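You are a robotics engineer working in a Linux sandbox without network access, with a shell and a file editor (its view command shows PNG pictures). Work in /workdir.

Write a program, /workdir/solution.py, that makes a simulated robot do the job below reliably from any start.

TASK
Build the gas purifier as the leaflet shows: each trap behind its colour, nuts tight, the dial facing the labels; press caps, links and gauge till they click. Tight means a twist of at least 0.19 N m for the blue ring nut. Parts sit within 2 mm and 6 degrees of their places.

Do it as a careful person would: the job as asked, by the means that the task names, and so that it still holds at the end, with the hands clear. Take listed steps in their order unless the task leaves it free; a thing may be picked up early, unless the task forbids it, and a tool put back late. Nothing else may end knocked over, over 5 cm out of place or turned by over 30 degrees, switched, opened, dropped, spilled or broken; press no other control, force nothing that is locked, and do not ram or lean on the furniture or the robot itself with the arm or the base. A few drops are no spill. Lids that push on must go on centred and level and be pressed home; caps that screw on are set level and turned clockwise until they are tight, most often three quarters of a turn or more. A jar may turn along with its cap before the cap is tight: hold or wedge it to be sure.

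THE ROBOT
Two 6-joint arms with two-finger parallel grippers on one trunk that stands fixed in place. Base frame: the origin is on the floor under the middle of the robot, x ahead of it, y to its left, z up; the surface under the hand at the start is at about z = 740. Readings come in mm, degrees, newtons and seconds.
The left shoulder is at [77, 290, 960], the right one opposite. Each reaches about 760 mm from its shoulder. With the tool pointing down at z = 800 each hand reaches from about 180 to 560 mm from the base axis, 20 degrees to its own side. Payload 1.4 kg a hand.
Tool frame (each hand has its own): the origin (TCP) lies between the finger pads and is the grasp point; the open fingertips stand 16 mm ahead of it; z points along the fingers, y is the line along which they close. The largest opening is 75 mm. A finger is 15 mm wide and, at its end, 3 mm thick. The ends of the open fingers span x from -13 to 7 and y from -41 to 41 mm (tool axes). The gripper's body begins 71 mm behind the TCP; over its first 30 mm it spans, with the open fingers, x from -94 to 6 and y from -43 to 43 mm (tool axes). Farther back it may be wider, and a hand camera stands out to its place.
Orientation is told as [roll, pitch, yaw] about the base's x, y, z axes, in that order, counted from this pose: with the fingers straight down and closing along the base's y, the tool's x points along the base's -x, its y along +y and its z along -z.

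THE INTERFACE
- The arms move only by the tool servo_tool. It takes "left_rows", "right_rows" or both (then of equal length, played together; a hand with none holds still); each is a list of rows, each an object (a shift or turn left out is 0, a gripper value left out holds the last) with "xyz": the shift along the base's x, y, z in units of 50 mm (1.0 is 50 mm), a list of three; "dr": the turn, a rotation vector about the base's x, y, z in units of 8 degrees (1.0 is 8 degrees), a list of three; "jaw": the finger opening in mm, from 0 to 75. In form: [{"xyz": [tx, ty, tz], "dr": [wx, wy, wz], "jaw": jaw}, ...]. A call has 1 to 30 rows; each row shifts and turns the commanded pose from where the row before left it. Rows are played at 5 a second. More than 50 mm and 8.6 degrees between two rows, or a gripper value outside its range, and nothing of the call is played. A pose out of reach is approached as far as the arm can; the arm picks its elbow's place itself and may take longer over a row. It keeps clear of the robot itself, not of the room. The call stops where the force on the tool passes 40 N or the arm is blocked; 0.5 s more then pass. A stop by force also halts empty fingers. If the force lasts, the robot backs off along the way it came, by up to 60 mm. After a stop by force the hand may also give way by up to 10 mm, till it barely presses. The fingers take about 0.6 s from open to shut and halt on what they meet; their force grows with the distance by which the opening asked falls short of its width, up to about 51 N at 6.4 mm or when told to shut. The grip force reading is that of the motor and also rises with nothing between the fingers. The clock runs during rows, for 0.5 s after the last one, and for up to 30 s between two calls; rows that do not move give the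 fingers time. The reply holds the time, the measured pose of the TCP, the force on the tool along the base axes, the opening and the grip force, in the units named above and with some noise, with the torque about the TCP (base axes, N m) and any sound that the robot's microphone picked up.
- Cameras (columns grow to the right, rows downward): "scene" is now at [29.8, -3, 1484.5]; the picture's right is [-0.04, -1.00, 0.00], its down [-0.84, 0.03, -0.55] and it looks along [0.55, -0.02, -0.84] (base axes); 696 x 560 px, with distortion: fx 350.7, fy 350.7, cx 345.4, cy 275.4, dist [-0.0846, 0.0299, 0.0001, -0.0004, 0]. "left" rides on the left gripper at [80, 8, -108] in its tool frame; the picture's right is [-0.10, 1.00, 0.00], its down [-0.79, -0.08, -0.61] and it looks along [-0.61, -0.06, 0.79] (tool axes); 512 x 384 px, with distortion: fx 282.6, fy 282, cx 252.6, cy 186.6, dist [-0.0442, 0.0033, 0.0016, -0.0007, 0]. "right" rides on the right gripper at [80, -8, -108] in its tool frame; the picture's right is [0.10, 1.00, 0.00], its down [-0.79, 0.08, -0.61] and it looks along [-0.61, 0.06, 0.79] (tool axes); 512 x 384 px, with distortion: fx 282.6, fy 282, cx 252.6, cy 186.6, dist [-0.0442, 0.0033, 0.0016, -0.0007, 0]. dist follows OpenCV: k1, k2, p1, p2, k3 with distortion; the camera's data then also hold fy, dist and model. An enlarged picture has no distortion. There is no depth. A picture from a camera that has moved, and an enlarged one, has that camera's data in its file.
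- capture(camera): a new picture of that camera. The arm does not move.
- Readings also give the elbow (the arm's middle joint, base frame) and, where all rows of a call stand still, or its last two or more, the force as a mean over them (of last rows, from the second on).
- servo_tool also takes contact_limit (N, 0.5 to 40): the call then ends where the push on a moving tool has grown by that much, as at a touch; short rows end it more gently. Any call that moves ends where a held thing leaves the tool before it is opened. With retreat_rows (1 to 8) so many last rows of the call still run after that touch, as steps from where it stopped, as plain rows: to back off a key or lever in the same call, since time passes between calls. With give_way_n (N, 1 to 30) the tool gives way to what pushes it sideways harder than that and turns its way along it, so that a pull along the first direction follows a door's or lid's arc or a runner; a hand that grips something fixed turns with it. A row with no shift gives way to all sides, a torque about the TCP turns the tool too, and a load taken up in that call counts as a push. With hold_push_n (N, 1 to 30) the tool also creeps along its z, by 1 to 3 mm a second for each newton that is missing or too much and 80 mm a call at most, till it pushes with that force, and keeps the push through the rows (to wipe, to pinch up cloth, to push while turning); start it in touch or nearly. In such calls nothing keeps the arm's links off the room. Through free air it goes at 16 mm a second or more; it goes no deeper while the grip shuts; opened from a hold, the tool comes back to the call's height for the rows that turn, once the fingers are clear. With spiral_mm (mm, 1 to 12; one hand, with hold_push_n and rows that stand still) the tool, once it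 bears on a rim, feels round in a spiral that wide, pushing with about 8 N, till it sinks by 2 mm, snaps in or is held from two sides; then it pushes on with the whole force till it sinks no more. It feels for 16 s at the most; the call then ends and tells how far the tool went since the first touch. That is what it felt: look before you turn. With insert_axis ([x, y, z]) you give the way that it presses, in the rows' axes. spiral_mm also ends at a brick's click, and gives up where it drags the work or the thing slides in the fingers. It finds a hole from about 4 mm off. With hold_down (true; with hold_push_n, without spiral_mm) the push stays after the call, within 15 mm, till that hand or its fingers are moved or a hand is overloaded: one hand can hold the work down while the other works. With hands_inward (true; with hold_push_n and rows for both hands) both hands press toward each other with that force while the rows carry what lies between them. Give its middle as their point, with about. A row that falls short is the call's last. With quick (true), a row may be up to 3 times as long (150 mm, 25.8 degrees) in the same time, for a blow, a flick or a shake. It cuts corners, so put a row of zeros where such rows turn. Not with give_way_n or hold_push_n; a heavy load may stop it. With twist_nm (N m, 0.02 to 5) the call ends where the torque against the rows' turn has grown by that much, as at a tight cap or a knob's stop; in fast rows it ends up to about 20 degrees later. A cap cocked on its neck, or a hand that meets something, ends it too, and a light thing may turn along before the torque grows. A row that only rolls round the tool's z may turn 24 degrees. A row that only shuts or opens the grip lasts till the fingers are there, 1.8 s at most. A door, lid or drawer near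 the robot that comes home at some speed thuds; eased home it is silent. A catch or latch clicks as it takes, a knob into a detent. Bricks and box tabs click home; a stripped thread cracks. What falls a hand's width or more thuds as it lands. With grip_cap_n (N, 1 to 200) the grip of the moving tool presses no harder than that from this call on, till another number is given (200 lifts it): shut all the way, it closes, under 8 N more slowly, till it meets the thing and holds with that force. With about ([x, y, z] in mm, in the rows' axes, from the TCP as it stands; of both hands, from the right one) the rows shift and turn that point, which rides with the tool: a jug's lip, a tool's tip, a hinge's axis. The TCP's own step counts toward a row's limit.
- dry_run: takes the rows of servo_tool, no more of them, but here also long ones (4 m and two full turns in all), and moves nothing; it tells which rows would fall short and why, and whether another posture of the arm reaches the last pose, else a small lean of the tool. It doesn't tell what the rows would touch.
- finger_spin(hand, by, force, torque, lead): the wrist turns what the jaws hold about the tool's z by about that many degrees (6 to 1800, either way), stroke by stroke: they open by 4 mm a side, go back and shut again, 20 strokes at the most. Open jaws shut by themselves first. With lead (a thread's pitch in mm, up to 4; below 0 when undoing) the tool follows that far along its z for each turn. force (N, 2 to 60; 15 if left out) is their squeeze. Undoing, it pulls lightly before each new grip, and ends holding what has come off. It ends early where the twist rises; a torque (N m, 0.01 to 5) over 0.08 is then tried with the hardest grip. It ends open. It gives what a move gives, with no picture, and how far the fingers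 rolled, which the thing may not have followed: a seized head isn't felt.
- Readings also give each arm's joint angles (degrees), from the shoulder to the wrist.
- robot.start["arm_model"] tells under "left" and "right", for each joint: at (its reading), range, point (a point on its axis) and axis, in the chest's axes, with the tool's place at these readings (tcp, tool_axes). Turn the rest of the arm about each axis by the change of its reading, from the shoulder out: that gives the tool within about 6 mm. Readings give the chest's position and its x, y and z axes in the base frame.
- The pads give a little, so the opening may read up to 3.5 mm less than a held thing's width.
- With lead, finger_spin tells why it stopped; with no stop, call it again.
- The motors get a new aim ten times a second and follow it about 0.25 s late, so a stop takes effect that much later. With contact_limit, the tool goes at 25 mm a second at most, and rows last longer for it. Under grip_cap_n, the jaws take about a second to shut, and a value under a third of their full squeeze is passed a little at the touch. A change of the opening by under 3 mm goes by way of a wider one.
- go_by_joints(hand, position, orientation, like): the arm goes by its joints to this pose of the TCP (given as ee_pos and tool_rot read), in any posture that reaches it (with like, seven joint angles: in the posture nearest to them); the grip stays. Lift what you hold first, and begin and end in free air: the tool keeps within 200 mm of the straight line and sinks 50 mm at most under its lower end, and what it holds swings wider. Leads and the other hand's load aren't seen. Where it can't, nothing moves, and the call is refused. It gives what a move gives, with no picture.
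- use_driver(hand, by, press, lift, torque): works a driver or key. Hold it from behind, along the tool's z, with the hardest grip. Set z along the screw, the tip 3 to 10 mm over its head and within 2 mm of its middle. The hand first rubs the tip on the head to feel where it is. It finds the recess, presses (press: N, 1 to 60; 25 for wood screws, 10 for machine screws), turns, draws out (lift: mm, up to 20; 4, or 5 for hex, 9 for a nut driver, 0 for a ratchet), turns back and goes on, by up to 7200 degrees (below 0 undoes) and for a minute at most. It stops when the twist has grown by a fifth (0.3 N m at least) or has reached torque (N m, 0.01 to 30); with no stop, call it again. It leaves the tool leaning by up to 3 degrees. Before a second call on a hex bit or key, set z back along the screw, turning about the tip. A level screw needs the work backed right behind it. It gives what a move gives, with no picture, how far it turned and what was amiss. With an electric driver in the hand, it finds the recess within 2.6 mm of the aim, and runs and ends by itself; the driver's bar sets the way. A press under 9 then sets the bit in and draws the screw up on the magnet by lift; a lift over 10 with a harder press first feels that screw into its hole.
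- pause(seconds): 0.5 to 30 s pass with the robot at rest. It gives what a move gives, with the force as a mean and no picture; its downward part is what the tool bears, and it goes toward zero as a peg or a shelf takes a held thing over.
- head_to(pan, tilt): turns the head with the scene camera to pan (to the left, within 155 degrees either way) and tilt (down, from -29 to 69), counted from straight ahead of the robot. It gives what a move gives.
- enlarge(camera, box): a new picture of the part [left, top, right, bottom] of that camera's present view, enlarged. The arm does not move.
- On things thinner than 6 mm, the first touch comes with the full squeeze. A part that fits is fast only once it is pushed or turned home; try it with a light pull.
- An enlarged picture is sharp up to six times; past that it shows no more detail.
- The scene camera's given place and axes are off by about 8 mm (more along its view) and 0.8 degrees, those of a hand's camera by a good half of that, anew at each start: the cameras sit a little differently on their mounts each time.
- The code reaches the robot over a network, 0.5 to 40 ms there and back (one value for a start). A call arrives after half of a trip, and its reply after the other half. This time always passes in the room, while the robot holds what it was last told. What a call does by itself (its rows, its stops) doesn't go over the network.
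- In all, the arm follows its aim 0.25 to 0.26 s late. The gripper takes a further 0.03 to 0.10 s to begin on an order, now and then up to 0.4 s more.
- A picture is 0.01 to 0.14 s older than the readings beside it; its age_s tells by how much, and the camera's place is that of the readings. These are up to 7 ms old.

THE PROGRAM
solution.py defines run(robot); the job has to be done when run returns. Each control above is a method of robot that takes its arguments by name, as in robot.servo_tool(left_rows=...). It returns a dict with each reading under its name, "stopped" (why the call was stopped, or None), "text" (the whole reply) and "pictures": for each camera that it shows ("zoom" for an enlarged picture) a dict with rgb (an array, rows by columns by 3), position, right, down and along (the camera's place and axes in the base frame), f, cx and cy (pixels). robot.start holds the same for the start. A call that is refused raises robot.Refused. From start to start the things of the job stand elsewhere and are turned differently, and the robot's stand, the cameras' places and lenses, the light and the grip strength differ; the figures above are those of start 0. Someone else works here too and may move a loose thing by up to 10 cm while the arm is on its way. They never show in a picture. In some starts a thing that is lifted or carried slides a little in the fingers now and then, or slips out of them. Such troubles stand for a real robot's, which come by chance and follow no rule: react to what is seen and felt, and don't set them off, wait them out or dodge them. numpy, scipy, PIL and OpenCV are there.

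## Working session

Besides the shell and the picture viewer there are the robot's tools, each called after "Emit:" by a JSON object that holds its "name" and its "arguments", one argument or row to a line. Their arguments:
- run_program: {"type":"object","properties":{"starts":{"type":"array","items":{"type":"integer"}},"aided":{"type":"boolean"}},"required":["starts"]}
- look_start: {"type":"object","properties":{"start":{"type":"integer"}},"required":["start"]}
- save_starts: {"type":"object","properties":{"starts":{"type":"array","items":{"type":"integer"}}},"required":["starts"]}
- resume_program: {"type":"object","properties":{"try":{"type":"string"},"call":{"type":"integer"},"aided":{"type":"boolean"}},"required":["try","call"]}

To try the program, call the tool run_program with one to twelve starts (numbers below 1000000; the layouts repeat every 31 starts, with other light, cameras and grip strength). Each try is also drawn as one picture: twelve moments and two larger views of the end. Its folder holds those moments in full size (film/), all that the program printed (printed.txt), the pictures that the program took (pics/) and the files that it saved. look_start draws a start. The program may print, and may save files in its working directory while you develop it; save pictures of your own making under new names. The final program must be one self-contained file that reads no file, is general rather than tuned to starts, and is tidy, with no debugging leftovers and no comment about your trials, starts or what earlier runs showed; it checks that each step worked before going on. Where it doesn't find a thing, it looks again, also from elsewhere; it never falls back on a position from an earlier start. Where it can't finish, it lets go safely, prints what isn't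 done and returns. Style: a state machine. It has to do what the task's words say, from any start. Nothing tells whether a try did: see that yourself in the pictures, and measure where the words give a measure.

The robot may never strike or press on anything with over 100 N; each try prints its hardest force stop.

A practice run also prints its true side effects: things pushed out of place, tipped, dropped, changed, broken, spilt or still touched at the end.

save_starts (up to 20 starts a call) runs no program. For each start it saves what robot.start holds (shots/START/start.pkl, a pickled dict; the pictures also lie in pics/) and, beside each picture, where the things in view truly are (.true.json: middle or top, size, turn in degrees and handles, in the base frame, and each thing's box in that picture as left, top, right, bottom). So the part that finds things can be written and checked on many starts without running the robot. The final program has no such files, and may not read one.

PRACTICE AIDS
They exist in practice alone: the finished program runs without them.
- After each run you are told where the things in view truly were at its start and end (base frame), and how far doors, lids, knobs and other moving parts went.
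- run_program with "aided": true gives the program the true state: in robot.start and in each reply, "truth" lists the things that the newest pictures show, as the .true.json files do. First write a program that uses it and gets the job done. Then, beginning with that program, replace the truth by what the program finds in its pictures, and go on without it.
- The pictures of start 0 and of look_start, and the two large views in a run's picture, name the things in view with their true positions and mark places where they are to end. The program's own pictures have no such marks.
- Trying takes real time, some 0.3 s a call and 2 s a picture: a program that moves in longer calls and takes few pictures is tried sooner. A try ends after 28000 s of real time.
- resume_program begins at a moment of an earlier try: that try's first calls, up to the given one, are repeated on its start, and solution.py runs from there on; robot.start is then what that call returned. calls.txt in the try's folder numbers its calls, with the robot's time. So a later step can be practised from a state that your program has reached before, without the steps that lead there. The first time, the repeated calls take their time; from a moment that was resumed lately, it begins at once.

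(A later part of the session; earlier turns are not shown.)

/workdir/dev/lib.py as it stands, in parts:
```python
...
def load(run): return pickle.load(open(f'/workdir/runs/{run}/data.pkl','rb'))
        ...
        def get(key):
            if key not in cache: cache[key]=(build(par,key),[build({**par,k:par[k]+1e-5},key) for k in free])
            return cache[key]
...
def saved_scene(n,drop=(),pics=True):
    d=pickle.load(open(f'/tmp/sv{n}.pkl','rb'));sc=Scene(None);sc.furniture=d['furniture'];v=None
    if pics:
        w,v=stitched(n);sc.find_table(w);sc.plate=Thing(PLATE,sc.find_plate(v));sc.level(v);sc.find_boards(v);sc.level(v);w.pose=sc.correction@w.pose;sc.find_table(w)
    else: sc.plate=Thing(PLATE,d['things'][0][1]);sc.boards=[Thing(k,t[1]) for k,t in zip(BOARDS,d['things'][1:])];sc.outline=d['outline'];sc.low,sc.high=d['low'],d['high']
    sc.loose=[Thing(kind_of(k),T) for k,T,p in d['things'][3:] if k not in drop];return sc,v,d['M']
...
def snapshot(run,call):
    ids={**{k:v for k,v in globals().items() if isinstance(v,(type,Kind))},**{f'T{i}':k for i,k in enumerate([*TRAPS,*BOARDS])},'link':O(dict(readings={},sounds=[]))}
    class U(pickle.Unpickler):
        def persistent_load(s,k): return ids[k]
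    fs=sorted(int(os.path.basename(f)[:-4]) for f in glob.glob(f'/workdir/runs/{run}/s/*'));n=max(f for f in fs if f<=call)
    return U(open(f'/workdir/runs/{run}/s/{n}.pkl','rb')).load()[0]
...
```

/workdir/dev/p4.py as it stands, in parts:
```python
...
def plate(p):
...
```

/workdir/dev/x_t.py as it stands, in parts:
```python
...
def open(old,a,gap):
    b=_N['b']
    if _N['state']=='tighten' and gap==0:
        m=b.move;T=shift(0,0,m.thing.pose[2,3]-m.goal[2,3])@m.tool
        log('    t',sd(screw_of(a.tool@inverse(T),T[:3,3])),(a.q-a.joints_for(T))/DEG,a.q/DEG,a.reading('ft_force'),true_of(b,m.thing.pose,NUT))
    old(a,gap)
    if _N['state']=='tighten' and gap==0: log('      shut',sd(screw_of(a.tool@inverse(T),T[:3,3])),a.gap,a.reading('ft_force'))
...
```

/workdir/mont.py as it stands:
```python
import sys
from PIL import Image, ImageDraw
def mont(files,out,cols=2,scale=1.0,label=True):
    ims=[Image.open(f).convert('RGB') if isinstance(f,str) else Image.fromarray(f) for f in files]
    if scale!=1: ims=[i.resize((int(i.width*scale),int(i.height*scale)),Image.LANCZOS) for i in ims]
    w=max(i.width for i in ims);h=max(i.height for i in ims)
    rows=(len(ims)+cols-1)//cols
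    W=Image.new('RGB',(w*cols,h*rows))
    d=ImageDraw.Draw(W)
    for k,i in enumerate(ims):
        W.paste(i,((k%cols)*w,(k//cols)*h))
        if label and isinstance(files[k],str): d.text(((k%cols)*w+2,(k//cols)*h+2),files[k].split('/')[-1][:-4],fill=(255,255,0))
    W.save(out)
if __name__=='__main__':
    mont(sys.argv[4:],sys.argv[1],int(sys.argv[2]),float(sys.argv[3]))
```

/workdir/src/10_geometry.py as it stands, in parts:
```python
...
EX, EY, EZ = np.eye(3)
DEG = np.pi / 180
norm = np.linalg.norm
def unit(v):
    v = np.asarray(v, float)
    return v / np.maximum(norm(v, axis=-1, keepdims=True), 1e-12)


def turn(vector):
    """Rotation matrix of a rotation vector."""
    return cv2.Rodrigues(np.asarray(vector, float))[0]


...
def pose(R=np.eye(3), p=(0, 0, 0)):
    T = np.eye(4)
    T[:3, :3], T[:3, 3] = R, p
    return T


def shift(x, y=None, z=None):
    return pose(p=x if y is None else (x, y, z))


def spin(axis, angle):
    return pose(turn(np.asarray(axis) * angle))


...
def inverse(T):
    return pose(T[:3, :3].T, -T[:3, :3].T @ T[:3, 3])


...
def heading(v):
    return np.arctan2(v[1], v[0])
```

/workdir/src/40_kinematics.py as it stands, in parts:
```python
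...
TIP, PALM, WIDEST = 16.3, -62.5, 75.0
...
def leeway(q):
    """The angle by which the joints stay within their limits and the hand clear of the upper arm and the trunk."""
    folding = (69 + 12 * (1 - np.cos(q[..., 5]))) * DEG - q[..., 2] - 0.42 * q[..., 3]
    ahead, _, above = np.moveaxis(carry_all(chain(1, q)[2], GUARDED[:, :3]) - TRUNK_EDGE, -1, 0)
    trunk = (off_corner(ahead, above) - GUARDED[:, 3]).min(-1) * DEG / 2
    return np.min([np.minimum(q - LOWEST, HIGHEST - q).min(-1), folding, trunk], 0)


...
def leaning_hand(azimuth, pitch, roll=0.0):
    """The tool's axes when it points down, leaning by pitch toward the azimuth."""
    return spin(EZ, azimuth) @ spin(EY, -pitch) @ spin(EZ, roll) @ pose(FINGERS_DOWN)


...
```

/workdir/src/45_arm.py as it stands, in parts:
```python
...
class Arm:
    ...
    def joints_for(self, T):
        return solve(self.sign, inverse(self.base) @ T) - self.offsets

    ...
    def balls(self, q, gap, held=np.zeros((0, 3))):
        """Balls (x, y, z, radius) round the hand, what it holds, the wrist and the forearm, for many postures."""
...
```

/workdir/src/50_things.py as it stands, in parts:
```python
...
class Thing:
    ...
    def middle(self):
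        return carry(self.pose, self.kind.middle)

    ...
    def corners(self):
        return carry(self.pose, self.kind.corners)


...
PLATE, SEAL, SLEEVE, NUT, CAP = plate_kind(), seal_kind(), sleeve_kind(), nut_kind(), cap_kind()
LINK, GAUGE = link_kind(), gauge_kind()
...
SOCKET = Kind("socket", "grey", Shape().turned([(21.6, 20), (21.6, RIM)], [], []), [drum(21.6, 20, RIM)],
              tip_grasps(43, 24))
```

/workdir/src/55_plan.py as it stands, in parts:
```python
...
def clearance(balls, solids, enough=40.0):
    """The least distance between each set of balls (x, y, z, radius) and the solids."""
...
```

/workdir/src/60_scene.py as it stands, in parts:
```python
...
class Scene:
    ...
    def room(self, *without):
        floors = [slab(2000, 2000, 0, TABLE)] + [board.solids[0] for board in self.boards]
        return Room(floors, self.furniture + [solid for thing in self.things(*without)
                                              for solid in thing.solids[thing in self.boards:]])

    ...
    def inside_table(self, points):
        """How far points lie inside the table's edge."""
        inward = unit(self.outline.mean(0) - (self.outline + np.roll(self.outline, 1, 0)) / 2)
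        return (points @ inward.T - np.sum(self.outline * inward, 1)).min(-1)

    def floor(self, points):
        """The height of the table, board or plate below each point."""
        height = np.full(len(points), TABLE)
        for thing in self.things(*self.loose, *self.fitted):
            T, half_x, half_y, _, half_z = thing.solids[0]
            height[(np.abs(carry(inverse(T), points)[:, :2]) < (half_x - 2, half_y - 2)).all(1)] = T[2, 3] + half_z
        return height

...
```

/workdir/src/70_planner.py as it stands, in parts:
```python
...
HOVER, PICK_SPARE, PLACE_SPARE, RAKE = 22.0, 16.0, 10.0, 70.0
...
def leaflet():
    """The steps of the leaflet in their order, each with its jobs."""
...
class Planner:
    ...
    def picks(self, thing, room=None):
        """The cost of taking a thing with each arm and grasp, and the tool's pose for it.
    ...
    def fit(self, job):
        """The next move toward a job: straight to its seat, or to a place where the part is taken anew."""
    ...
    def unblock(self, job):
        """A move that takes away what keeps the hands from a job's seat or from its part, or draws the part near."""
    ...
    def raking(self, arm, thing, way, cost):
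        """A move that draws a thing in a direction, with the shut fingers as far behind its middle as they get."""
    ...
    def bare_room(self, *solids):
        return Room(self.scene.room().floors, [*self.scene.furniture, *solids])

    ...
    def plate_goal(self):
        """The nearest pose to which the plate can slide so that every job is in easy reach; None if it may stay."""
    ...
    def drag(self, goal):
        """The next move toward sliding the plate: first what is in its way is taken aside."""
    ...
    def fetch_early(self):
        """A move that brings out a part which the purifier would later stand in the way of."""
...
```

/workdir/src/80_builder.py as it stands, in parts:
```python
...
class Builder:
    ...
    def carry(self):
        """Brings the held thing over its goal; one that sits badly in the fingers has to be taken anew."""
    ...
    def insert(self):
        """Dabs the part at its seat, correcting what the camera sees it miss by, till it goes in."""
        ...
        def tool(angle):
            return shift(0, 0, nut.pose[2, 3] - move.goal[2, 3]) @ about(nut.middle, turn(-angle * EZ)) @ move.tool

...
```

View /tmp/a.jpg

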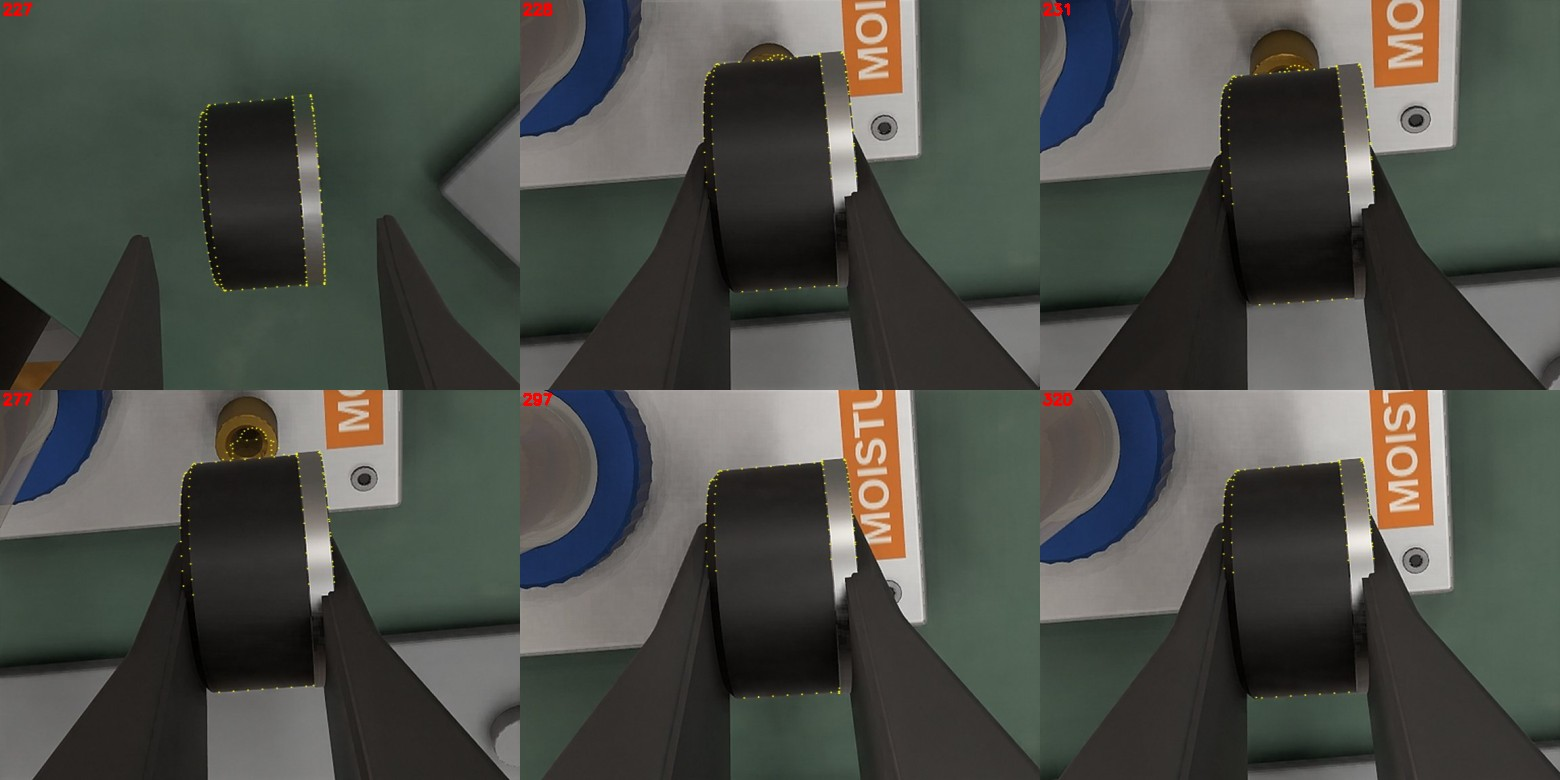

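```bash
cd /workdir; W=135 ./R 044_start167 1385 1999 3 | grep -v '^ gap\|^INSERT\|^PRESS' | head -70; for r in runs/044_* runs/041_*; do ./L ${r##*/} | awk -v r=${r##*/} '/^MOVE/{m=$2" "$3" "$5} /^ see_load/&&m~/gauge/{print r,m,$2,$3,$4,$5,$6,$7,$8}' ; done | grep -v '161\|167\|145\|129' | cut -c10-
```

```text
MOVE link right cost6.1 g104 [609 -343 761] p36>36 seat [469 3 762] 
 #184 approach 0.68/171 [2.6 -0.6 -2.3][-0.7 0.5 0.6]
 see_load #185 0.52/131 [-0.4 0 -3.3][8 -4.9 -2.7] 
 miss [-2.4 0.4 13.6][-0.4 0.8 0.3] #186 0.56/107 F [-0.2 0.4 1.2] 
 miss [0.2 1.4 4.6][1.2 0.5 0.9] #187 0.60/89 F [-0.9 1.2 3.1] 
SETBACK PRESS the link does not click gap5.1
MOVE link right cost6.5 g104 [464 4 782] p36>36 seat [469 3 762] 
 see_load #197 0.58/130 [0.4 -0.1 -0.8][0.2 -2.2 0.5] 
 miss [-2.5 1.1 13.1][-0.3 0.5 0.1] #198 0.62/106 F [-0.3 0.3 -0.4] 
 miss [0 0.9 4.3][0.3 0.3 0.2] #199 0.62/90 F [0.4 0.5 4.6] 
 ! heard: snap
 #208 check 0.71/148 [-0.1 -0.1 0.6][0.4 0.1 -0.5]
MOVE gauge right cost11.4 g174 [640 -294 771] p31>31 table [360 200 740] 
 reconsider [639.5 -293.6 771]/0(0.52) [639.6 -293.5 771]/0(0.57) #211
 #212 approach 0.70/211 [-0.3 0 0.4][-0.1 -0.3 0.2]
 ! STOP stopped in row 4 (right hand): the held thing left the tool; the commanded pose is now the measured one
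SETBACK GRASP stopped in row 4 (right hand): the held thing left the tool; the commanded gap0.0
 plate 0.63 +gauge[646 -275 756]/65(0.36) #213
MOVE gauge right cost8.9 g29 [646 -275 756] p27>27 table [420 -280 750] 
 reconsider [646.2 -274.5 755.5]/65(0.36) [650.7 -274.5 755.6]/65(0.40) #215
 #216 approach 0.67/135 [0.3 0.5 0.5][-0.1 0 0.8]
 see_load #217 0.68/86 [-0.5 0.5 -0.3][-0.1 6 -0.5] 
SET_DOWN c1523
 miss [-2.9 1.8 4.4][0.1 0.4 0.1] #218 0.63/87 F [-0.5 0 0.3] 
 miss [-1.6 -2.3 0.1][-0.1 0.8 0] #219 0.62/86 F [-1.6 -0.2 3.9] 
MOVE gauge left cost4.8 g31 [401 -265 763] p50>15 seat [472 153 762] 
 reconsider [401.2 -264.8 763.4]/65(0.28) [401.5 -264.6 763.4]/65(0.33) #222
 #223 approach 0.72/186 [-0.1 0.1 0.3][0.1 -0.1 -0.2]
 see_load #224 0.58/119 [-0.6 0.6 -0.5][-0.1 6.1 0.2] 
 miss [-0.9 2.8 12.2][-0 0.3 0.2] #225 0.69/79 F [0.3 -0.4 0.3] 
 miss [-1.4 -0.7 10.5][0.3 0.4 0.3] #226 0.71/78 F [-0.9 0.8 6.5] 
 miss [-1.7 0.3 10.8][0.2 0.7 0.3] #227 0.71/78 F [0.4 -0.2 7] 
SETBACK INSERT the gauge does not go in gap20.2
MOVE gauge left cost4.6 g31 [474 153 804] p50>15 seat [471 153 762] 
 see_load #247 0.58/110 [0.1 0 -0.5][-0.1 -0 -0.1] 
 miss [-1.1 4.2 11.1][0.3 0.4 0.2] #248 0.63/85 F [-0.5 -0.7 -1.2] 
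 miss [-1.3 -0.3 10.7][0.2 0.2 0.3] #249 0.68/80 F [-0.1 0.3 7.1] 
 miss [-2.5 -1 10.8][0.4 0.4 0.3] #250 0.68/83 F [-1 0.7 6.5] 
SETBACK INSERT the gauge does not go in gap20.2
MOVE gauge left cost6.4 g31 [471 152 803] p50>15 seat [471 153 762] 
 see_load #270 0.54/119 [-0.7 0 -0.3][0.1 6.1 -0.2] 
 miss [-2.2 3.2 12.7][0.2 0.6 0.2] #271 0.68/89 F [-0.1 -0.1 -0.8] 
 miss [-0.2 -1.7 11][0.2 0 0] #272 0.69/87 F [0.3 -0.1 7.6] 
 miss [-5.6 4.1 2.1][1.1 0.9 0] #273 0.71/88 F [-0.7 0.6 5.1] 
SETBACK PRESS the gauge does not click gap20.2
MOVE gauge left cost8.2 g31 [469 158 793] p50>15 seat [471 153 762] 
 see_load #287 0.58/114 [-0.6 -0 0.2][-0.2 3.5 -0] 
 miss [-0.3 2.3 13.8][1.1 0.2 0.5] #288 0.67/98 F [-0.2 -0.5 0] 
 miss [-4.4 0.7 1.9][0.5 0.7 0.1] #289 0.72/88 F [0.8 0.7 5] 
 miss [-3.2 1 2][0.6 0.7 0.1] #290 0.72/87 F [-0.2 0.3 3.7] 
SETBACK PRESS the gauge does not click gap20.3
MOVE gauge left cost8.4 g31 [466 156 793] p50>50 table [380 -20 742] 
 see_load #300 0.50/121 [0.2 0 -0.1][-0 -0.4 -0.1] 
SET_DOWN c1805
 ! force left [-5.0, 4.6, 20.0]
 miss [-1.9 5.3 5.4][2.1 2.1 0.4] #301 0.67/94 F [-5 4.6 20] 
 ! STOP stopped in row 11 (left hand): the force on the tool passed its limit at 49 N (the readings are from after the stop); the comma
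SETBACK SET_DOWN stopped in row 11 (left hand): the force on the tool passed its limit at 49 gap20.3
MOVE gauge left cost9.0 g31 [358 5 762] p50>50 table [360 40 742] 
 see_load #303 0.60/107 [-0.5 0 -0.3][-0 5.2 0.1] 
SET_DOWN c1824
 miss [-1.7 2.6 1.4][5.5 5.8 0.3] #304 0.55/113 F [-1 1.4 -0.4] 
 miss [-1.3 0.6 -4.9][6.1 6.5 0.3] #305 0.57/109 F [0 0.8 0.2] 
 plate 0.63 -gauge(0.18) +gauge[343 55 756]/64(0.46) #306
MOVE gauge left cost4.9 g30 [343 55 756] p36>28 seat [472 153 762] 
 reconsider [343.4 54.9 756]/64(0.46) [343.9 55 755.5]/65(0.43) #308
 #309 approach 0.73/180 [0 0.2 0.4][0.2 -0.2 0.1]
 see_load #310 0.71/91 [0.4 0.7 0.4][-0.1 -0 0.1] 
 miss [-1.3 2.7 11.7][0.4 0.3 0.3] #311 0.66/74 F [-1.2 -0.4 0.2] 
 ! heard: snap
155 gauge right g32 #235 0.67/100 [0.2 0.5 0.3][0.3 -0.1 -0.1]
155 gauge left g150 #242 0.63/212 [0.2 0.2 0.][-0.8 -0.1 0.6]
163 gauge left g151 #184 0.67/214 [-1.5 0.3 0.5][-0.1 -0. -0.]
164 gauge left g153 #180 0.59/225 [-6.3 -0.1 -2.7][0.2 -1. 3.]
169 gauge right g36 #180 0.59/151 [0.8 0.6 -0.6][0.1 -0.6 0.1]
169 gauge left g150 #189 0.63/202 [-0. 0.2 0.6][-1.4 0.5 0.4]
172 gauge right g175 #238 0.65/196 [1.1 0.2 0.9][0. -0.3 0.1]
172 gauge left g150 #245 0.65/210 [1.4 0.2 -0.8][-1.1 0.5 0.8]
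173 gauge right g11 #23 0.63/160 [1. -0.4 -1.2][0. -0.6 -0.5]
173 gauge right g163 #261 0.66/198 [-1.7 -0. -1.][-0.2 -0.2 0.1]
173 gauge left g154 #268 0.65/217 [1.1 0.2 2.1][-0.2 -0.3 0.8]
174 gauge right g165 #229 0.58/187 [0.3 0.3 1.][6.4 0.4 10.8]
174 gauge right g153 #238 0.64/215 [0.6 0.1 1.2][0.1 0.2 -0.9]
180 gauge right g150 #217 0.65/209 [-1.9 -0. 1.][1. 1.3 -0.7]
182 gauge right g16 #262 0.57/160 [-0.7 -0.6 0.][-0.1 -3.4 0.5]
182 gauge left g31 #269 0.62/113 [0.7 0.7 -0.][0.5 0.2 0.7]
128 gauge right g11 #252 0.64/140 [2. -0.4 -1.5][0.3 -0.6 -0.1]
128 gauge left g31 #261 0.58/110 [0.3 0.7 0.1][-0.7 0.1 0.4]
131 gauge right g150 #196 0.63/211 [0.6 -0. 0.3][1.3 0.3 -1.2]
135 gauge right g10 #198 0.69/146 [0.2 -0.3 0.2][0.3 0.1 -0.2]
135 gauge left g15 #206 0.68/156 [0.6 -0.1 -0.6][-0. -0.7 -0.4]
135 gauge left g196 #215 0.68/201 [-1.9 0.2 0.2][-1.3 1. 0.2]
137 gauge right g21 #202 0.55/182 [0.1 -0.4 -0.3][-0.2 0. -0.1]
137 gauge left g15 #209 0.60/156 [-1.3 -0.1 1.4][-0.1 -2.7 -0.4]
146 gauge right g9 #274 0.74/106 [0.2 -0.4 0.3][-0.1 0.3 -0.4]
146 gauge left g151 #281 0.63/216 [-2.4 0.4 0.3][1.3 0.1 -1.]
151 gauge right g16 #298 0.60/194 [0.7 -0.5 -1.4][0.3 -0.1 0.2]
151 gauge left g31 #305 0.55/124 [-0.1 0.5 0.4][0.6 -0.5 0.3]
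152 gauge right g32 #204 0.65/122 [-1.5 0.5 0.4][0.3 13.9 0.]
152 gauge left g150 #212 0.67/206 [0.2 0.2 0.2][-0.6 -0.2 0.5]
153 gauge right g176 #289 0.70/200 [1.1 0. -1.8][1.5 -3.2 -1.1]
153 gauge left g170 #298 0.70/143 [-0.4 0.3 0.3][1. -0.4 -0.1]
154 gauge right g32 #210 0.74/97 [-0.8 0.8 -1.][-0.7 0.2 -0.1]
154 gauge left g150 #218 0.64/206 [0.7 0.3 -0.2][0. -0.5 0.2]
```

```bash
cd /workdir; for b in 040 041 044; do echo; echo $b; for r in runs/${b}_*; do ./L ${r##*/} | awk -v r=${r##*start} -v b=$b '/^MOVE/{m=substr($2,1,3)$5} /^INSERT/{ins=1} /^[A-Z_]* c[0-9]/{c=substr($2,2)+0; if(p){n=c-p; if(b=="044")n=int((n+1)/2); printf "%s:%s:%d%s ",r,m,n,($1=="RELEASE"?"":"X")};p=0} /^PRESS/{p=c}' ; done; done | fold -w 200; ./V 044_start167 3 420 185 187 195 199 206 208
```

```text
040
108:ling90:3 108:gaug150:3 108:gaug152:3 108:gaug153:3 108:gaug104:3 108:gaug196:3 109:ling97:3 109:gaug151:3 111:gaug151:3 111:gaug153:3 117:ling97:3 117:ling110:8X 117:gaug198:3 117:gaug154:3 117:ga
ug196:3 84:gaug196:3 84:gaug150:3 84:gaug197:3 89:gaug154:3 91:gaug151:3 91:gaug216:3 91:gaug217:3 93:ling101:3 93:gaug150:3 93:gaug104:3 93:gaug196:3 93:gaug105:3 95:ling90:3 99:ling104:9X 99:ling94:
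3 99:gaug150:3 99:gaug104:3 99:gaug151:3 99:gaug196:3 99:gaug197:3 
041
128:ling87:1 128:ling16:1 128:ling16:8X 128:ling15:1 129:capg12:1 129:capg12:1 129:ling96:1 129:gaug154:1 131:capg12:1 131:capg10:1 131:ling100:1 131:gaug150:1 135:capg13:1 145:capg10:1 145:gaug170:8X
 145:gaug170:8X 145:gaug170:8X 145:gaug170:8X 145:gaug170:8X 145:gaug31:1 146:ling15:8X 149:capg9:1 151:ling15:7X 151:ling15:7X 151:ling16:1 151:ling15:8X 151:ling16:7X 151:ling90:1 152:capg10:1 152:l
ing90:1 153:capg10:1 153:ling15:1 153:gaug170:1 154:capg11:1 154:capg12:1 154:gaug150:1 
044
155:capg13:1 155:capg13:1 155:ling15:1 161:capg10:1 161:capg11:1 161:ling90:1 161:gaug31:8X 161:gaug31:8X 161:gaug31:8X 161:gaug30:1 163:gaug151:1 164:capg11:1 164:capg11:1 164:ling98:1 167:capg12:1 1
67:capg12:2 167:ling104:8X 167:ling104:8 167:gaug31:8X 167:gaug31:8X 169:capg11:1 169:capg12:1 169:capg12:1 172:capg12:1 172:ling90:1 173:capg13:1 173:ling15:1 173:gaug154:1 179:capg14:1 180:capg13:1 
180:ling6:1 180:ling6:2 180:gaug150:1 182:capg15:1 182:ling15:1 182:ling15:1 
```

View /tmp/a.jpg

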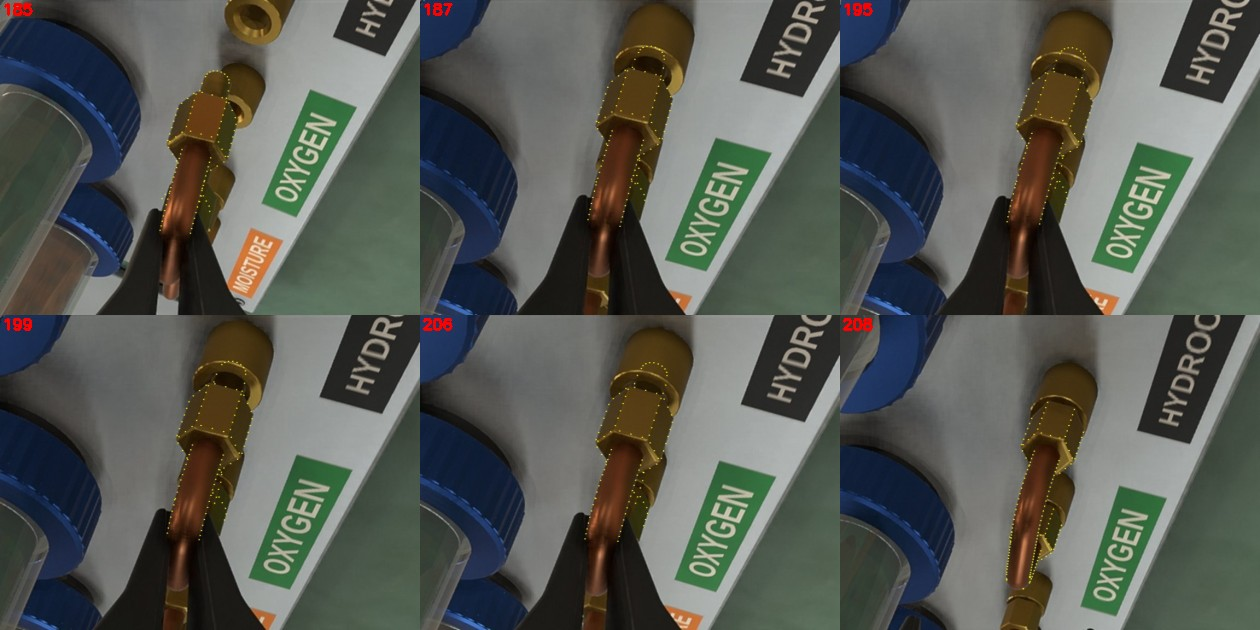

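```bash
cd /workdir; W=135 ./R 044_start180 1640 1715 3 | grep -v '^ gap'; echo; W=135 ./R 044_start179 1570 1630 3 | grep -v '^ gap'; ls runs/044_start179/film
```

```text
MOVE link right cost10.6 g6 [556 -235 748] p40>38 seat [475 -127 762] 
 reconsider [556.1 -234.8 748.2]/78(0.30) [556 -234.8 748.5]/76(0.35) #201
 #202 approach 0.65/186 [-0.5 1 0.2][0.7 0.1 0.3]
 see_load #203 0.63/144 [0.8 0 -0][-0.2 0.2 0.2] 
INSERT c1661
 miss [-2.5 0.5 11.7][-0.6 -0.1 0.3] #204 0.64/145 F [-0.7 0.3 0.2] 
 miss [0 -0.3 2][0.1 0.2 0.1] #205 0.64/145 F [-1.4 1.6 3.2] 
PRESS c1667
 ! heard: snap
 ! heard: pop
SETBACK RELEASE the link has popped out gap43.8
MOVE link right cost8.9 g6 [475 -127 784] p38>38 seat [475 -127 762] 
 see_load #207 0.61/144 [0.1 0 -0.2][-0.2 -0.2 -0.1] 
INSERT c1684
 miss [-2.4 0.6 11.1][-0.8 0.1 0.3] #208 0.65/144 F [0.6 -0.2 0.3] 
 miss [0.2 -0.4 4.3][-0.1 0.1 0.2] #209 0.63/143 F [-0.3 1.7 0.4] 
PRESS c1690
 ! heard: snap
 #212 check 0.62/154 [0.3 0 0.9][-0.4 0.3 0.1]
MOVE gauge right cost4.1 g150 [435 -528 771] p24>24 seat [412 -148 762] 
 reconsider [435 -528.1 771.2]/0(0.51) [435.2 -528.2 771.2]/0(0.51) #215
 #216 approach 0.64/231 [0.2 0.1 0.4][-0.2 -0.1 0.2]

 #198 check 0.68/151 [0 0 0.4][-0.7 -0.1 0.1]
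MOVE link right cost12.3 g111 [758 -273 760] p50>48 seat [500 88 762] 
 #201 approach 0.75/194 [3.1 0.5 -2.5][1.2 1.2 0.5]
SETBACK GRASP the straight way is out of reach gap22.3
MOVE link right cost13.8 g110 [757 -273 760] p53>52 seat [500 88 762] 
 reconsider [757.4 -273.3 760.5]/1(0.51) [757.7 -273.2 760.1]/0(0.52) #204
 #205 approach 0.75/215 [2.3 0.3 -1.6][0.3 -0.5 0.5]
 ! heard: thud
 ! STOP stopped in row 15 (right hand): the held thing left the tool; the commanded pose is now the measured one
SETBACK CARRY stopped in row 15 (right hand): the held thing left the tool; the commanded gap0.2
 plate 0.64 +link[700 41 746]/102(0.23) #206
SETBACK CHOOSE no hand can get at the link gap16.0
SETBACK CHOOSE no hand can get at the link gap16.0
00_0s.png
01_74s.png
02_130s.png
03_189s.png
04_302s.png
05_466s.png
06_715s.png
07_926s.png
08_1142s.png
09_1335s.png
10_1642s.png
11_1965s.png
```

```bash
cd /workdir; ./V 044_start179 1 1000 0.2,0.0,0.85,0.75 206; W=135 ./R 044_start179 60 150 1 | grep 'MOVE\|plate\|SLIDE'
```

```text
MOVE socket right cost1.8 g8 [554 45 758] p31>31 table [550 11 740] 
SLIDE c92
 plate 0.79 [4.1 -41 0][-0 0 5.5] #21
MOVE sleeve left cost0.3 g11 [567 210 785] p16>16 table [420 240 740] 
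MOVE socket left cost1.7 g7 [556 5 758] p24>24 table [550 90 740] 
SLIDE c146
```

View /tmp/a.jpg

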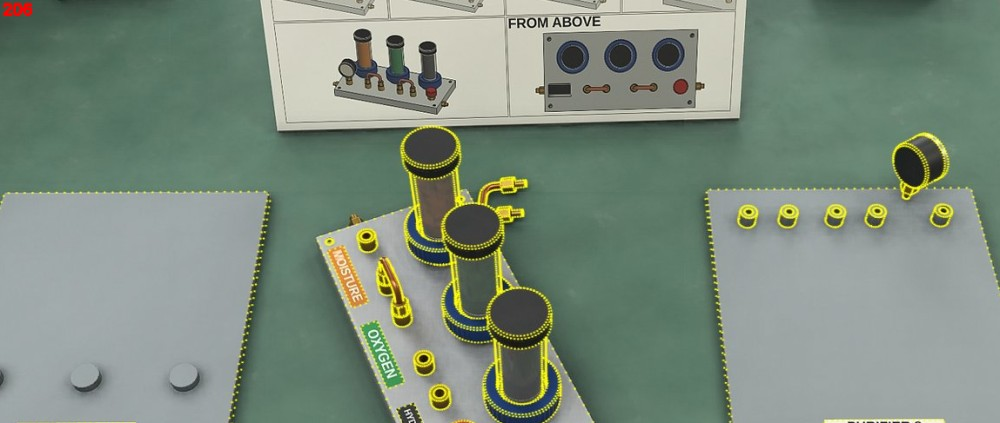

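```bash
cd /workdir; cat > /tmp/t.py <<'E'
import sys;sys.path.insert(0,'/workdir/dev')
from lib import *
b=snapshot('044_start179',1630);s=b.scene;p=b.planner;t=[t for t in s.loose if t.kind is LINK][0];print(t.middle,t.merit)
print('picks',p.picks(t)[0].min(1),'bare',p.picks(t,p.bare_room())[0].min(1),'plate only',p.picks(t,p.bare_room(*s.plate.solids))[0].min(1))
arm=b.arms[1];print([norm(t.middle-a.root) for a in b.arms]);fixed=s.room(*s.loose).solids
for arm in b.arms:
  for bearing in np.radians(range(-150,181,30)):
    way=turn(bearing*EZ)@unit((arm.root-t.middle)*(1,1,0));cores=carry(t.pose,LINK.core)+np.linspace(0,RAKE,6)[:,None,None]*way
    free=clearance(np.insert(cores,3,0,2),fixed,LINK.middle[2]);m=p.raking(arm,t,way,abs(bearing))
    print(arm.side,round(bearing/DEG),way.round(1),free.round(),m and (round(m.cost,1),m.tool[:3,3].round()))
E
python3 /tmp/t.py
```

```text
[699.66  41.14 746.39] 0.24188526893567033
picks [inf inf] bare [inf inf] plate only [inf inf]
[np.float64(719.0104732142597), np.float64(746.5667951316443)]
left -150 [1.  0.1 0. ] [15. 20. 20. 20. 20. 20.] None
left -120 [0.8 0.6 0. ] [15. 13. 20. 20. 20. 20.] None
left -90 [0.4 0.9 0. ] [15.  6.  9. 13. 20. 20.] None
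left -60 [-0.1  1.   0. ] [15.  2. -1. -4. -3.  0.] None
left -30 [-0.6  0.8  0. ] [15.  2. -4. -6. -9. -9.] None
left 0 [-0.9  0.4  0. ] [15.  5. -4. -5. -6. -9.] None
left 30 [-1.  -0.1  0. ] [15. 11.  8.  4. -0. -4.] None
left 60 [-0.8 -0.6  0. ] [15. 19. 20. 20. 20. 20.] None
left 90 [-0.4 -0.9  0. ] [15. 20. 20. 20. 20. 20.] None
left 120 [ 0.1 -1.   0. ] [15. 20. 20. 20. 20. 20.] None
left 150 [ 0.6 -0.8  0. ] [15. 20. 20. 20. 20. 20.] None
left 180 [ 0.9 -0.4  0. ] [15. 20. 20. 20. 20. 20.] None
right -150 [0.5 0.9 0. ] [15.  8. 14. 20. 20. 20.] None
right -120 [0. 1. 0.] [15.  3.  0. -1.  5. 11.] None
right -90 [-0.5  0.9  0. ] [15.  1. -4. -6. -9. -9.] None
right -60 [-0.9  0.5  0. ] [15.  4. -4. -6. -9. -9.] None
right -30 [-1.  0.  0.] [15.  9.  3. -3. -4. -4.] None
right 0 [-0.9 -0.5  0. ] [15. 16. 18. 19. 20. 20.] None
right 30 [-0.5 -0.9  0. ] [15. 20. 20. 20. 20. 20.] None
right 60 [-0. -1.  0.] [15. 20. 20. 20. 20. 20.] None
right 90 [ 0.5 -0.9  0. ] [15. 20. 20. 20. 20. 20.] None
right 120 [ 0.9 -0.5  0. ] [15. 20. 20. 20. 20. 20.] None
right 150 [ 1. -0.  0.] [15. 20. 20. 20. 20. 20.] None
right 180 [0.9 0.5 0. ] [15. 15. 20. 20. 20. 20.] None
```

```bash
cd /workdir; cat > /tmp/t.py <<'E'
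import sys;sys.path.insert(0,'/workdir/dev')
from lib import *
b=snapshot('044_start179',1630);s=b.scene;p=b.planner;t=[t for t in s.loose if t.kind is LINK][0];room=s.room(t);arm=b.arms[1]
print(t.corners[:,2].max(),carry(t.pose,[(17,0,0),(-17,0,0),(17,0,15),(-17,0,15),(0,0,37)]).round(),arm.root)
d=unit((t.middle-arm.root)*(1,1,0));print(norm((t.middle-arm.root)[:2]))
for roll in (-90,-60,-30,0,30,60,90):
  out=[]
  for pitch in range(48,76,3):
    hand=leaning_hand(heading(d),pitch*DEG,roll*DEG);hand=hand@shift(-1,3*np.sign(hand[2,1]),-TIP)
    ds=np.arange(-60,60,2.);tip=t.middle*(1,1,0)+t.corners[:,2].max()*EZ
    q=arm.joints_for(np.array([shift(tip+k*d)@hand for k in ds]));ok=leeway(q)>2*DEG
    i=np.flatnonzero(ok).max() if ok.any() else 0
    B=arm.balls(q[i],0.);out.append(f'{pitch}:{ds[i]:.0f}({clearance(B,room.floors):.1f},{clearance(B,room.solids):.0f})')
  print(roll,*out)
E
python3 /tmp/t.py
```

```text
754.5310653153593 [[681.  23. 750.]
 [715.  20. 750.]
 [682.  37. 747.]
 [716.  35. 747.]
 [701.  58. 743.]] [  70.14 -298.47  960.22]
715.2885883806574
-90 48:0(14.3,-31) 51:8(14.3,-28) 54:14(14.3,-27) 57:22(14.3,-24) 60:26(14.1,-24) 63:32(9.4,-22) 66:36(4.8,-22) 69:38(0.1,-23) 72:40(-4.5,-23) 75:40(-9.1,-25)
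-60 48:-14(12.1,-22) 51:-4(12.0,-17) 54:4(11.9,-19) 57:12(11.8,-23) 60:18(7.5,-25) 63:26(1.0,-27) 66:30(-5.5,-27) 69:34(-12.8,-34) 72:38(-20.3,-30) 75:40(-27.7,-26)
-30 48:-24(10.4,-7) 51:-14(6.0,-8) 54:-4(-1.4,-12) 57:6(-9.8,-14) 60:14(-18.2,-16) 63:20(-26.7,-16) 66:26(-35.0,-24) 69:32(-43.2,-26) 72:36(-51.2,-27) 75:40(-59.2,-21)
0 48:-26(9.8,1) 51:-16(3.5,1) 54:-6(-5.2,1) 57:4(-13.9,0) 60:12(-22.5,-0) 63:20(-31.1,-0) 66:26(-39.5,-1) 69:32(-47.8,-3) 72:36(-56.0,-4) 75:40(-63.9,-4)
30 48:-24(10.4,-16) 51:-14(6.0,-21) 54:-4(-1.4,-25) 57:6(-9.8,-28) 60:14(-18.2,-29) 63:20(-26.7,-29) 66:26(-35.0,-29) 69:32(-43.2,-28) 72:36(-51.2,-28) 75:40(-59.2,-28)
60 48:-14(12.1,-23) 51:-4(12.0,-24) 54:4(11.9,-27) 57:12(11.8,-30) 60:18(7.5,-32) 63:26(1.0,-34) 66:30(-5.5,-34) 69:34(-12.8,-33) 72:38(-20.3,-33) 75:40(-27.7,-34)
90 48:0(14.3,-32) 51:8(14.3,-32) 54:14(14.3,-30) 57:22(14.3,-29) 60:26(14.1,-29) 63:32(9.4,-28) 66:36(4.8,-29) 69:38(0.1,-31) 72:40(-4.5,-31) 75:40(-9.1,-29)
```

```bash
cd /workdir; ls -t dev | head -30 | tr '\n' ' '; cat dev/f2.py; cat dev/lib.py | head -60
```

```text
x_t.py hook.py x_fit.py f6.py f5.py f1.py g7.py g6.py g5.py g4.py g3.py g2.py x_hard.py f2.py t1.py w1.py g1.py q.py lib.py ed.py b3.py b2.py b1.py s4.py cr.py s3.py s2.py p6.py e8.py x8.py from lib import *
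from f1 import arms,pitch_of
import time
def one(n):
    sc,_,_=saved_scene(n,pics=False);pl=Planner(sc,arms);t0=time.process_time();out=f'{n} h{pl.hardship(sc.plate.pose,99):.1f}:'
    goal=pl.plate_goal()
    while goal is not None:
        m=pl.drag(goal)
        if not m: out+=' NODRAG';break
        if m.thing.kind is SOCKET: out+=f' DRAG{m.arm.side[0]} {screw_of(goal@inverse(sc.plate.pose),sc.plate.middle)[[0,1,5]]} h{pl.hardship(goal,99):.1f}';sc.plate.pose=goal;break
        out+=' A'+m.thing.kind.name;m.thing.pose=m.goal
    while m:=pl.fetch_early(): out+=' E'+m.thing.kind.name;m.thing.pose=m.goal
    for step in leaflet():
        for job in sorted(step,key=lambda j:-(sc.plate.pose@j.seat)[0,3]):
            for k in range(5):
                m=pl.fit(job);u=''
                if not m: m=pl.unblock(job);u='U'
                if not m: out+=f' FAIL {job.kind.name}'+str([(t.middle.round().tolist(),float(pl.picks(t)[0].min().round(1))) for t in sc.loose if t.kind is job.kind]);break
                G=m.thing.kind.grasps[m.grasp];u+="RAKE"*m.rakes
                if u or k>1 or m.goal[2,2]<.9 or m.cost>11: out+=f' {u}{m.thing.kind.name[:3]}{m.arm.side[0].upper()}{pitch_of(m.tool):.0f}>{pitch_of(m.goal@G):.0f}'+(f'({m.cost:.0f})' if m.job else '~' if m.goal[2,2]>.99 else '_')
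                m.thing.pose=m.goal
                if m.job: sc.loose.remove(m.thing);sc.fitted.append(m.thing);break
    return out+f' {time.process_time()-t0:.0f}s'
if __name__=='__main__':
    import multiprocessing as mp
    with mp.Pool(2) as p:
        for o in p.imap(one,[int(a) for a in sys.argv[1:]] or range(31)): print(o,flush=True)
import glob,pickle,sys,os
os.environ.setdefault('OMP_NUM_THREADS','1');os.environ.setdefault('OPENBLAS_NUM_THREADS','1')
sys.path.insert(0,'/workdir')
from mont import mont
for _f in sorted(glob.glob('/workdir/src/[0-9]*.py')): exec(compile(open(_f).read(),_f,'exec'))
np.set_printoptions(precision=2,suppress=True,linewidth=200)
def draw(view,pts,col=(255,255,0),im=None,k=2):
    if im is None: im=cv2.resize(view.rgb,None,fx=k,fy=k,interpolation=cv2.INTER_CUBIC)
    if len(pts):
      for u,v in (view.project(pts)+.5)*k-.5:
        if abs(u)<5000 and abs(v)<5000: cv2.circle(im,(int(u*16),int(v*16)),12,col,-1,cv2.LINE_AA,4)
    return im
def load(run): return pickle.load(open(f'/workdir/runs/{run}/data.pkl','rb'))
def adjust(build,par,obs,free,iters=5,width=1.0,prior=1.0):
    """shape bundle adjustment: obs = list of [view,T,info]"""
    p0=dict(par)
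    for it in range(iters):
        S=build(par);Ss=[build({**par,k:par[k]+1e-4}) for k in free]
        H=np.eye(len(free))/prior**2;g=np.array([p0[k]-par[k] for k in free])/prior**2;sc=[]
        for o in obs:
            v,T,info=o
            F=align([(v,*visible_edges(v,[(S,T)]))],T[:3,3],info,widths=(1.5*width,width));T=o[1]=F.motion@T;sc.append(F.score)
            eye=carry(inverse(T),v.eye);P,D=S.outline(eye)
            ok=v.shows(carry(T,P))&~S.hides(P,eye)
            for sh,Ts in v.screens: ok&=~sh.hides(carry(inverse(Ts)@T,P),carry(inverse(Ts),v.eye),1.5)
            dP=[(s.outline(eye)[0]-P)[ok]/1e-4@T[:3,:3].T for s in Ss]
            W=carry(T,P[ok]);px,n=v.normals(W,D[ok]@T[:3,:3].T);off,st=v.edges_near(px,n,int(3*width+1))
            li=st*np.exp(-.5*(off/width)**2);tot=li.sum(1);e=(li*off).sum(1)/(tot+1e-9);w=tot/(tot+.25)/(1.5*width)**2
            loc=carry(inverse(v.pose),W);fl=loc[:,:2]/loc[:,2:]
            sl=(np.c_[n,-(n*fl).sum(1)]*v.f/loc[:,2:])@v.pose[:3,:3].T
            A=np.c_[sl,np.cross(W-T[:3,3],sl)];B=np.array([(d*sl).sum(1) for d in dP]).T
            AA=(A*w[:,None]).T@A+info;AB=(A*w[:,None]).T@B;K=np.linalg.solve(AA,AB)
            H+=(B*w[:,None]).T@B-AB.T@K;g+=B.T@(w*e)-K.T@(A.T@(w*e))
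        d=np.linalg.solve(H,g)
        for k,x in zip(free,d): par[k]+=x*1.3
    sd=np.sqrt(np.diag(np.linalg.inv(H)))
    print('score',np.mean(sc).round(3),' '.join(f'{k}={par[k]:.2f}({s:.2f})' for k,s in zip(free,sd)))
def O(p): return type('o',(),p)
def adjust2(build,par,obs,free,iters=5,width=1.0,prior=1.0):
    """obs = list of [[(view,key)..],T,info]; build(par,key)"""
    p0=dict(par)
    for it in range(iters):
        cache={}
        def get(key):
            if key not in cache: cache[key]=(build(par,key),[build({**par,k:par[k]+1e-5},key) for k in free])
            return cache[key]
        H=np.eye(len(free))/prior**2;g=np.array([p0[k]-par[k] for k in free])/prior**2;sc=[]
        for o in obs:
            vs,T,info=o
            F=align([(v,*visible_edges(v,[(get(k)[0],T)])) for v,k in vs],T[:3,3],info,widths=(1.5*width,width));T=o[1]=F.motion@T;sc.append(F.score)
            A=[];B=[];E=[];Wt=[]
            for v,k in vs:
                S,Ss=get(k);eye=carry(inverse(T),v.eye);P,D=S.outline(eye)
                ok=v.shows(carry(T,P))&~S.hides(P,eye)
                if not ok.any(): continue
                dP=[(s.outline(eye)[0]-P)[ok]/1e-5@T[:3,:3].T for s in Ss]
                W=carry(T,P[ok]);px,n=v.normals(W,D[ok]@T[:3,:3].T);off,st=v.edges_near(px,n,int(3*width+1))
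                li=st*np.exp(-.5*(off/width)**2);tot=li.sum(1);E.append((li*off).sum(1)/(tot+1e-9));Wt.append(tot/(tot+.25)/(1.5*width)**2)
                loc=carry(inverse(v.pose),W);fl=loc[:,:2]/loc[:,2:]
                sl=(np.c_[n,-(n*fl).sum(1)]*v.f/loc[:,2:])@v.pose[:3,:3].T
```

```bash
cd /workdir/dev; nproc; cat > f7.py <<'E'
from lib import *
from f1 import arms,pitch_of
import time
def staged(n):
    sc,_,_=saved_scene(n,pics=False);pl=Planner(sc,arms);f=f'/tmp/st{n}.pkl'
    if os.path.exists(f):
        for t,T in zip([sc.plate]+sc.loose,pickle.load(open(f,'rb'))): t.pose=T
        return sc,pl
    goal=pl.plate_goal()
    while goal is not None:
        m=pl.drag(goal)
        if not m: break
        if m.thing.kind is SOCKET: sc.plate.pose=goal;break
        m.thing.pose=m.goal
    while m:=pl.fetch_early(): m.thing.pose=m.goal
    pickle.dump([t.pose for t in [sc.plate]+sc.loose],open(f,'wb'));return sc,pl
def case(n,j,seed):
    sc,pl=staged(n);rng=np.random.default_rng([n,j,seed])
    jobs=[job for step in leaflet() for job in sorted(step,key=lambda j:-(sc.plate.pose@j.seat)[0,3])]
    for i,job in enumerate(jobs[:j+1]):
        ts=[t for t in sc.loose if t.kind is job.kind];t=ts[rng.integers(len(ts))]
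        if i<j: t.pose=sc.plate.pose@job.seat;sc.loose.remove(t);sc.fitted.append(t)
    a,b=t.middle,(sc.plate.pose@job.seat)[:3,3];k=t.kind;root=min(arms,key=lambda arm:norm(arm.root-a)).root
    for _ in range(200):
        s=rng.random();r=(1-s)*norm((a-root)[:2])+s*norm((b-root)[:2]);h=(1-s)*heading(a-root)+s*heading(b-root)
        p=root+r*np.r_[np.cos(h),np.sin(h),0]+rng.normal(0,35,3);p[2]=0
        R=spin(EZ,rng.random()*7)@k.rests[rng.choice({LINK:[1],GAUGE:[1,2,3,4],SEAL:[0],NUT:[0,0,2],CAP:[0,0,2]}.get(k,[1]))]
        t.pose=shift(p-carry(R,k.middle))@R;fl=sc.floor(t.corners)
        if np.ptp(fl): continue
        t.pose=shift(0,0,fl[0]-t.corners[:,2].min())@t.pose
        if clearance(np.insert(np.vstack([t.corners,carry(t.pose,k.core)])+EZ,3,0,1),sc.room(t).solids)>0 and sc.inside_table(t.middle)>5: break
    return sc,pl,job,t
def one(c):
    sc,pl,job,t=case(*c);out=f'{c} {t.kind.name} {t.middle.round()} rel{carry(inverse(sc.plate.pose),t.middle).round()}';ok=False;t0=time.process_time()
    others=[o for o in sc.loose if o.kind is t.kind and o is not t]
    for k in range(8):
        m=pl.fit(job);u=''
        if not m: m=pl.unblock(job);u='U'
        if not m: break
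        out+=f' {u}{"RAKE"*m.rakes}{m.thing.kind.name[:3]}{m.arm.side[0].upper()}'
        if m.thing.kind in(SOCKET,PLATE):
            M=m.goal@inverse(sc.plate.pose)
            for o in [sc.plate]+sc.fitted: o.pose=M@o.pose
        else: m.thing.pose=m.goal
        if m.job: ok=True;break
    return c,t.kind.name,ok,out+f' {time.process_time()-t0:.0f}s'
def go(cases,show=lambda r:not r[2]):
    import multiprocessing as mp
    R=[]
    with mp.Pool(2) as p:
        for r in p.imap(one,cases):
            R.append(r)
            if show(r): print(r[2],r[3],flush=True)
    for k in dict.fromkeys(r[1] for r in R): print(k,sum(r[1]==k and not r[2] for r in R),'/',sum(r[1]==k for r in R),end='; ')
    return R
if __name__=='__main__':
    pickle.dump(go([(n,j,0) for n in range(31) for j in (2,5,8,11,14,16,17)]),open('/tmp/f7.pkl','wb'))
E
time timeout 570 python3 f7.py
```

```text
2
False (4, 11, 0) nut [654.   3. 749.] rel[  6. 137.   9.] 4s
False (4, 14, 0) cap [612.  31. 746.] rel[-27.  97.   6.] 4s
False (4, 17, 0) gauge [ 621. -118.  752.] rel[123.  93.  12.] URAKEgauR 2s
False (8, 5, 0) orange trap [527. 104. 777.] rel[-57. -14.  37.] 0s
False (14, 14, 0) cap [598.  36. 746.] rel[21. 95.  6.] 4s
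False (16, 16, 0) link [650. -23. 746.] rel[ 60. 101.   6.] 4s
False (16, 17, 0) gauge [646.  -3. 755.] rel[40. 98. 15.] 3s
False (18, 8, 0) sleeve [751.  -5. 759.] rel[ 39. 212.  19.] 2s
False (20, 14, 0) cap [612. -53. 746.] rel[  3. 103.   6.] 3s
False (24, 5, 0) black trap [561.  36. 777.] rel[-25. -16.  37.] URAKEblaL 0s
False (29, 17, 0) gauge [689.   1. 756.] rel[226. -13.  16.] 2s
seal 0 / 31; orange trap 1 / 20; sleeve 1 / 31; nut 1 / 31; cap 3 / 31; link 1 / 31; gauge 3 / 31; black trap 1 / 11; real	5m35.100s
user	11m0.329s
sys	0m2.592s
```

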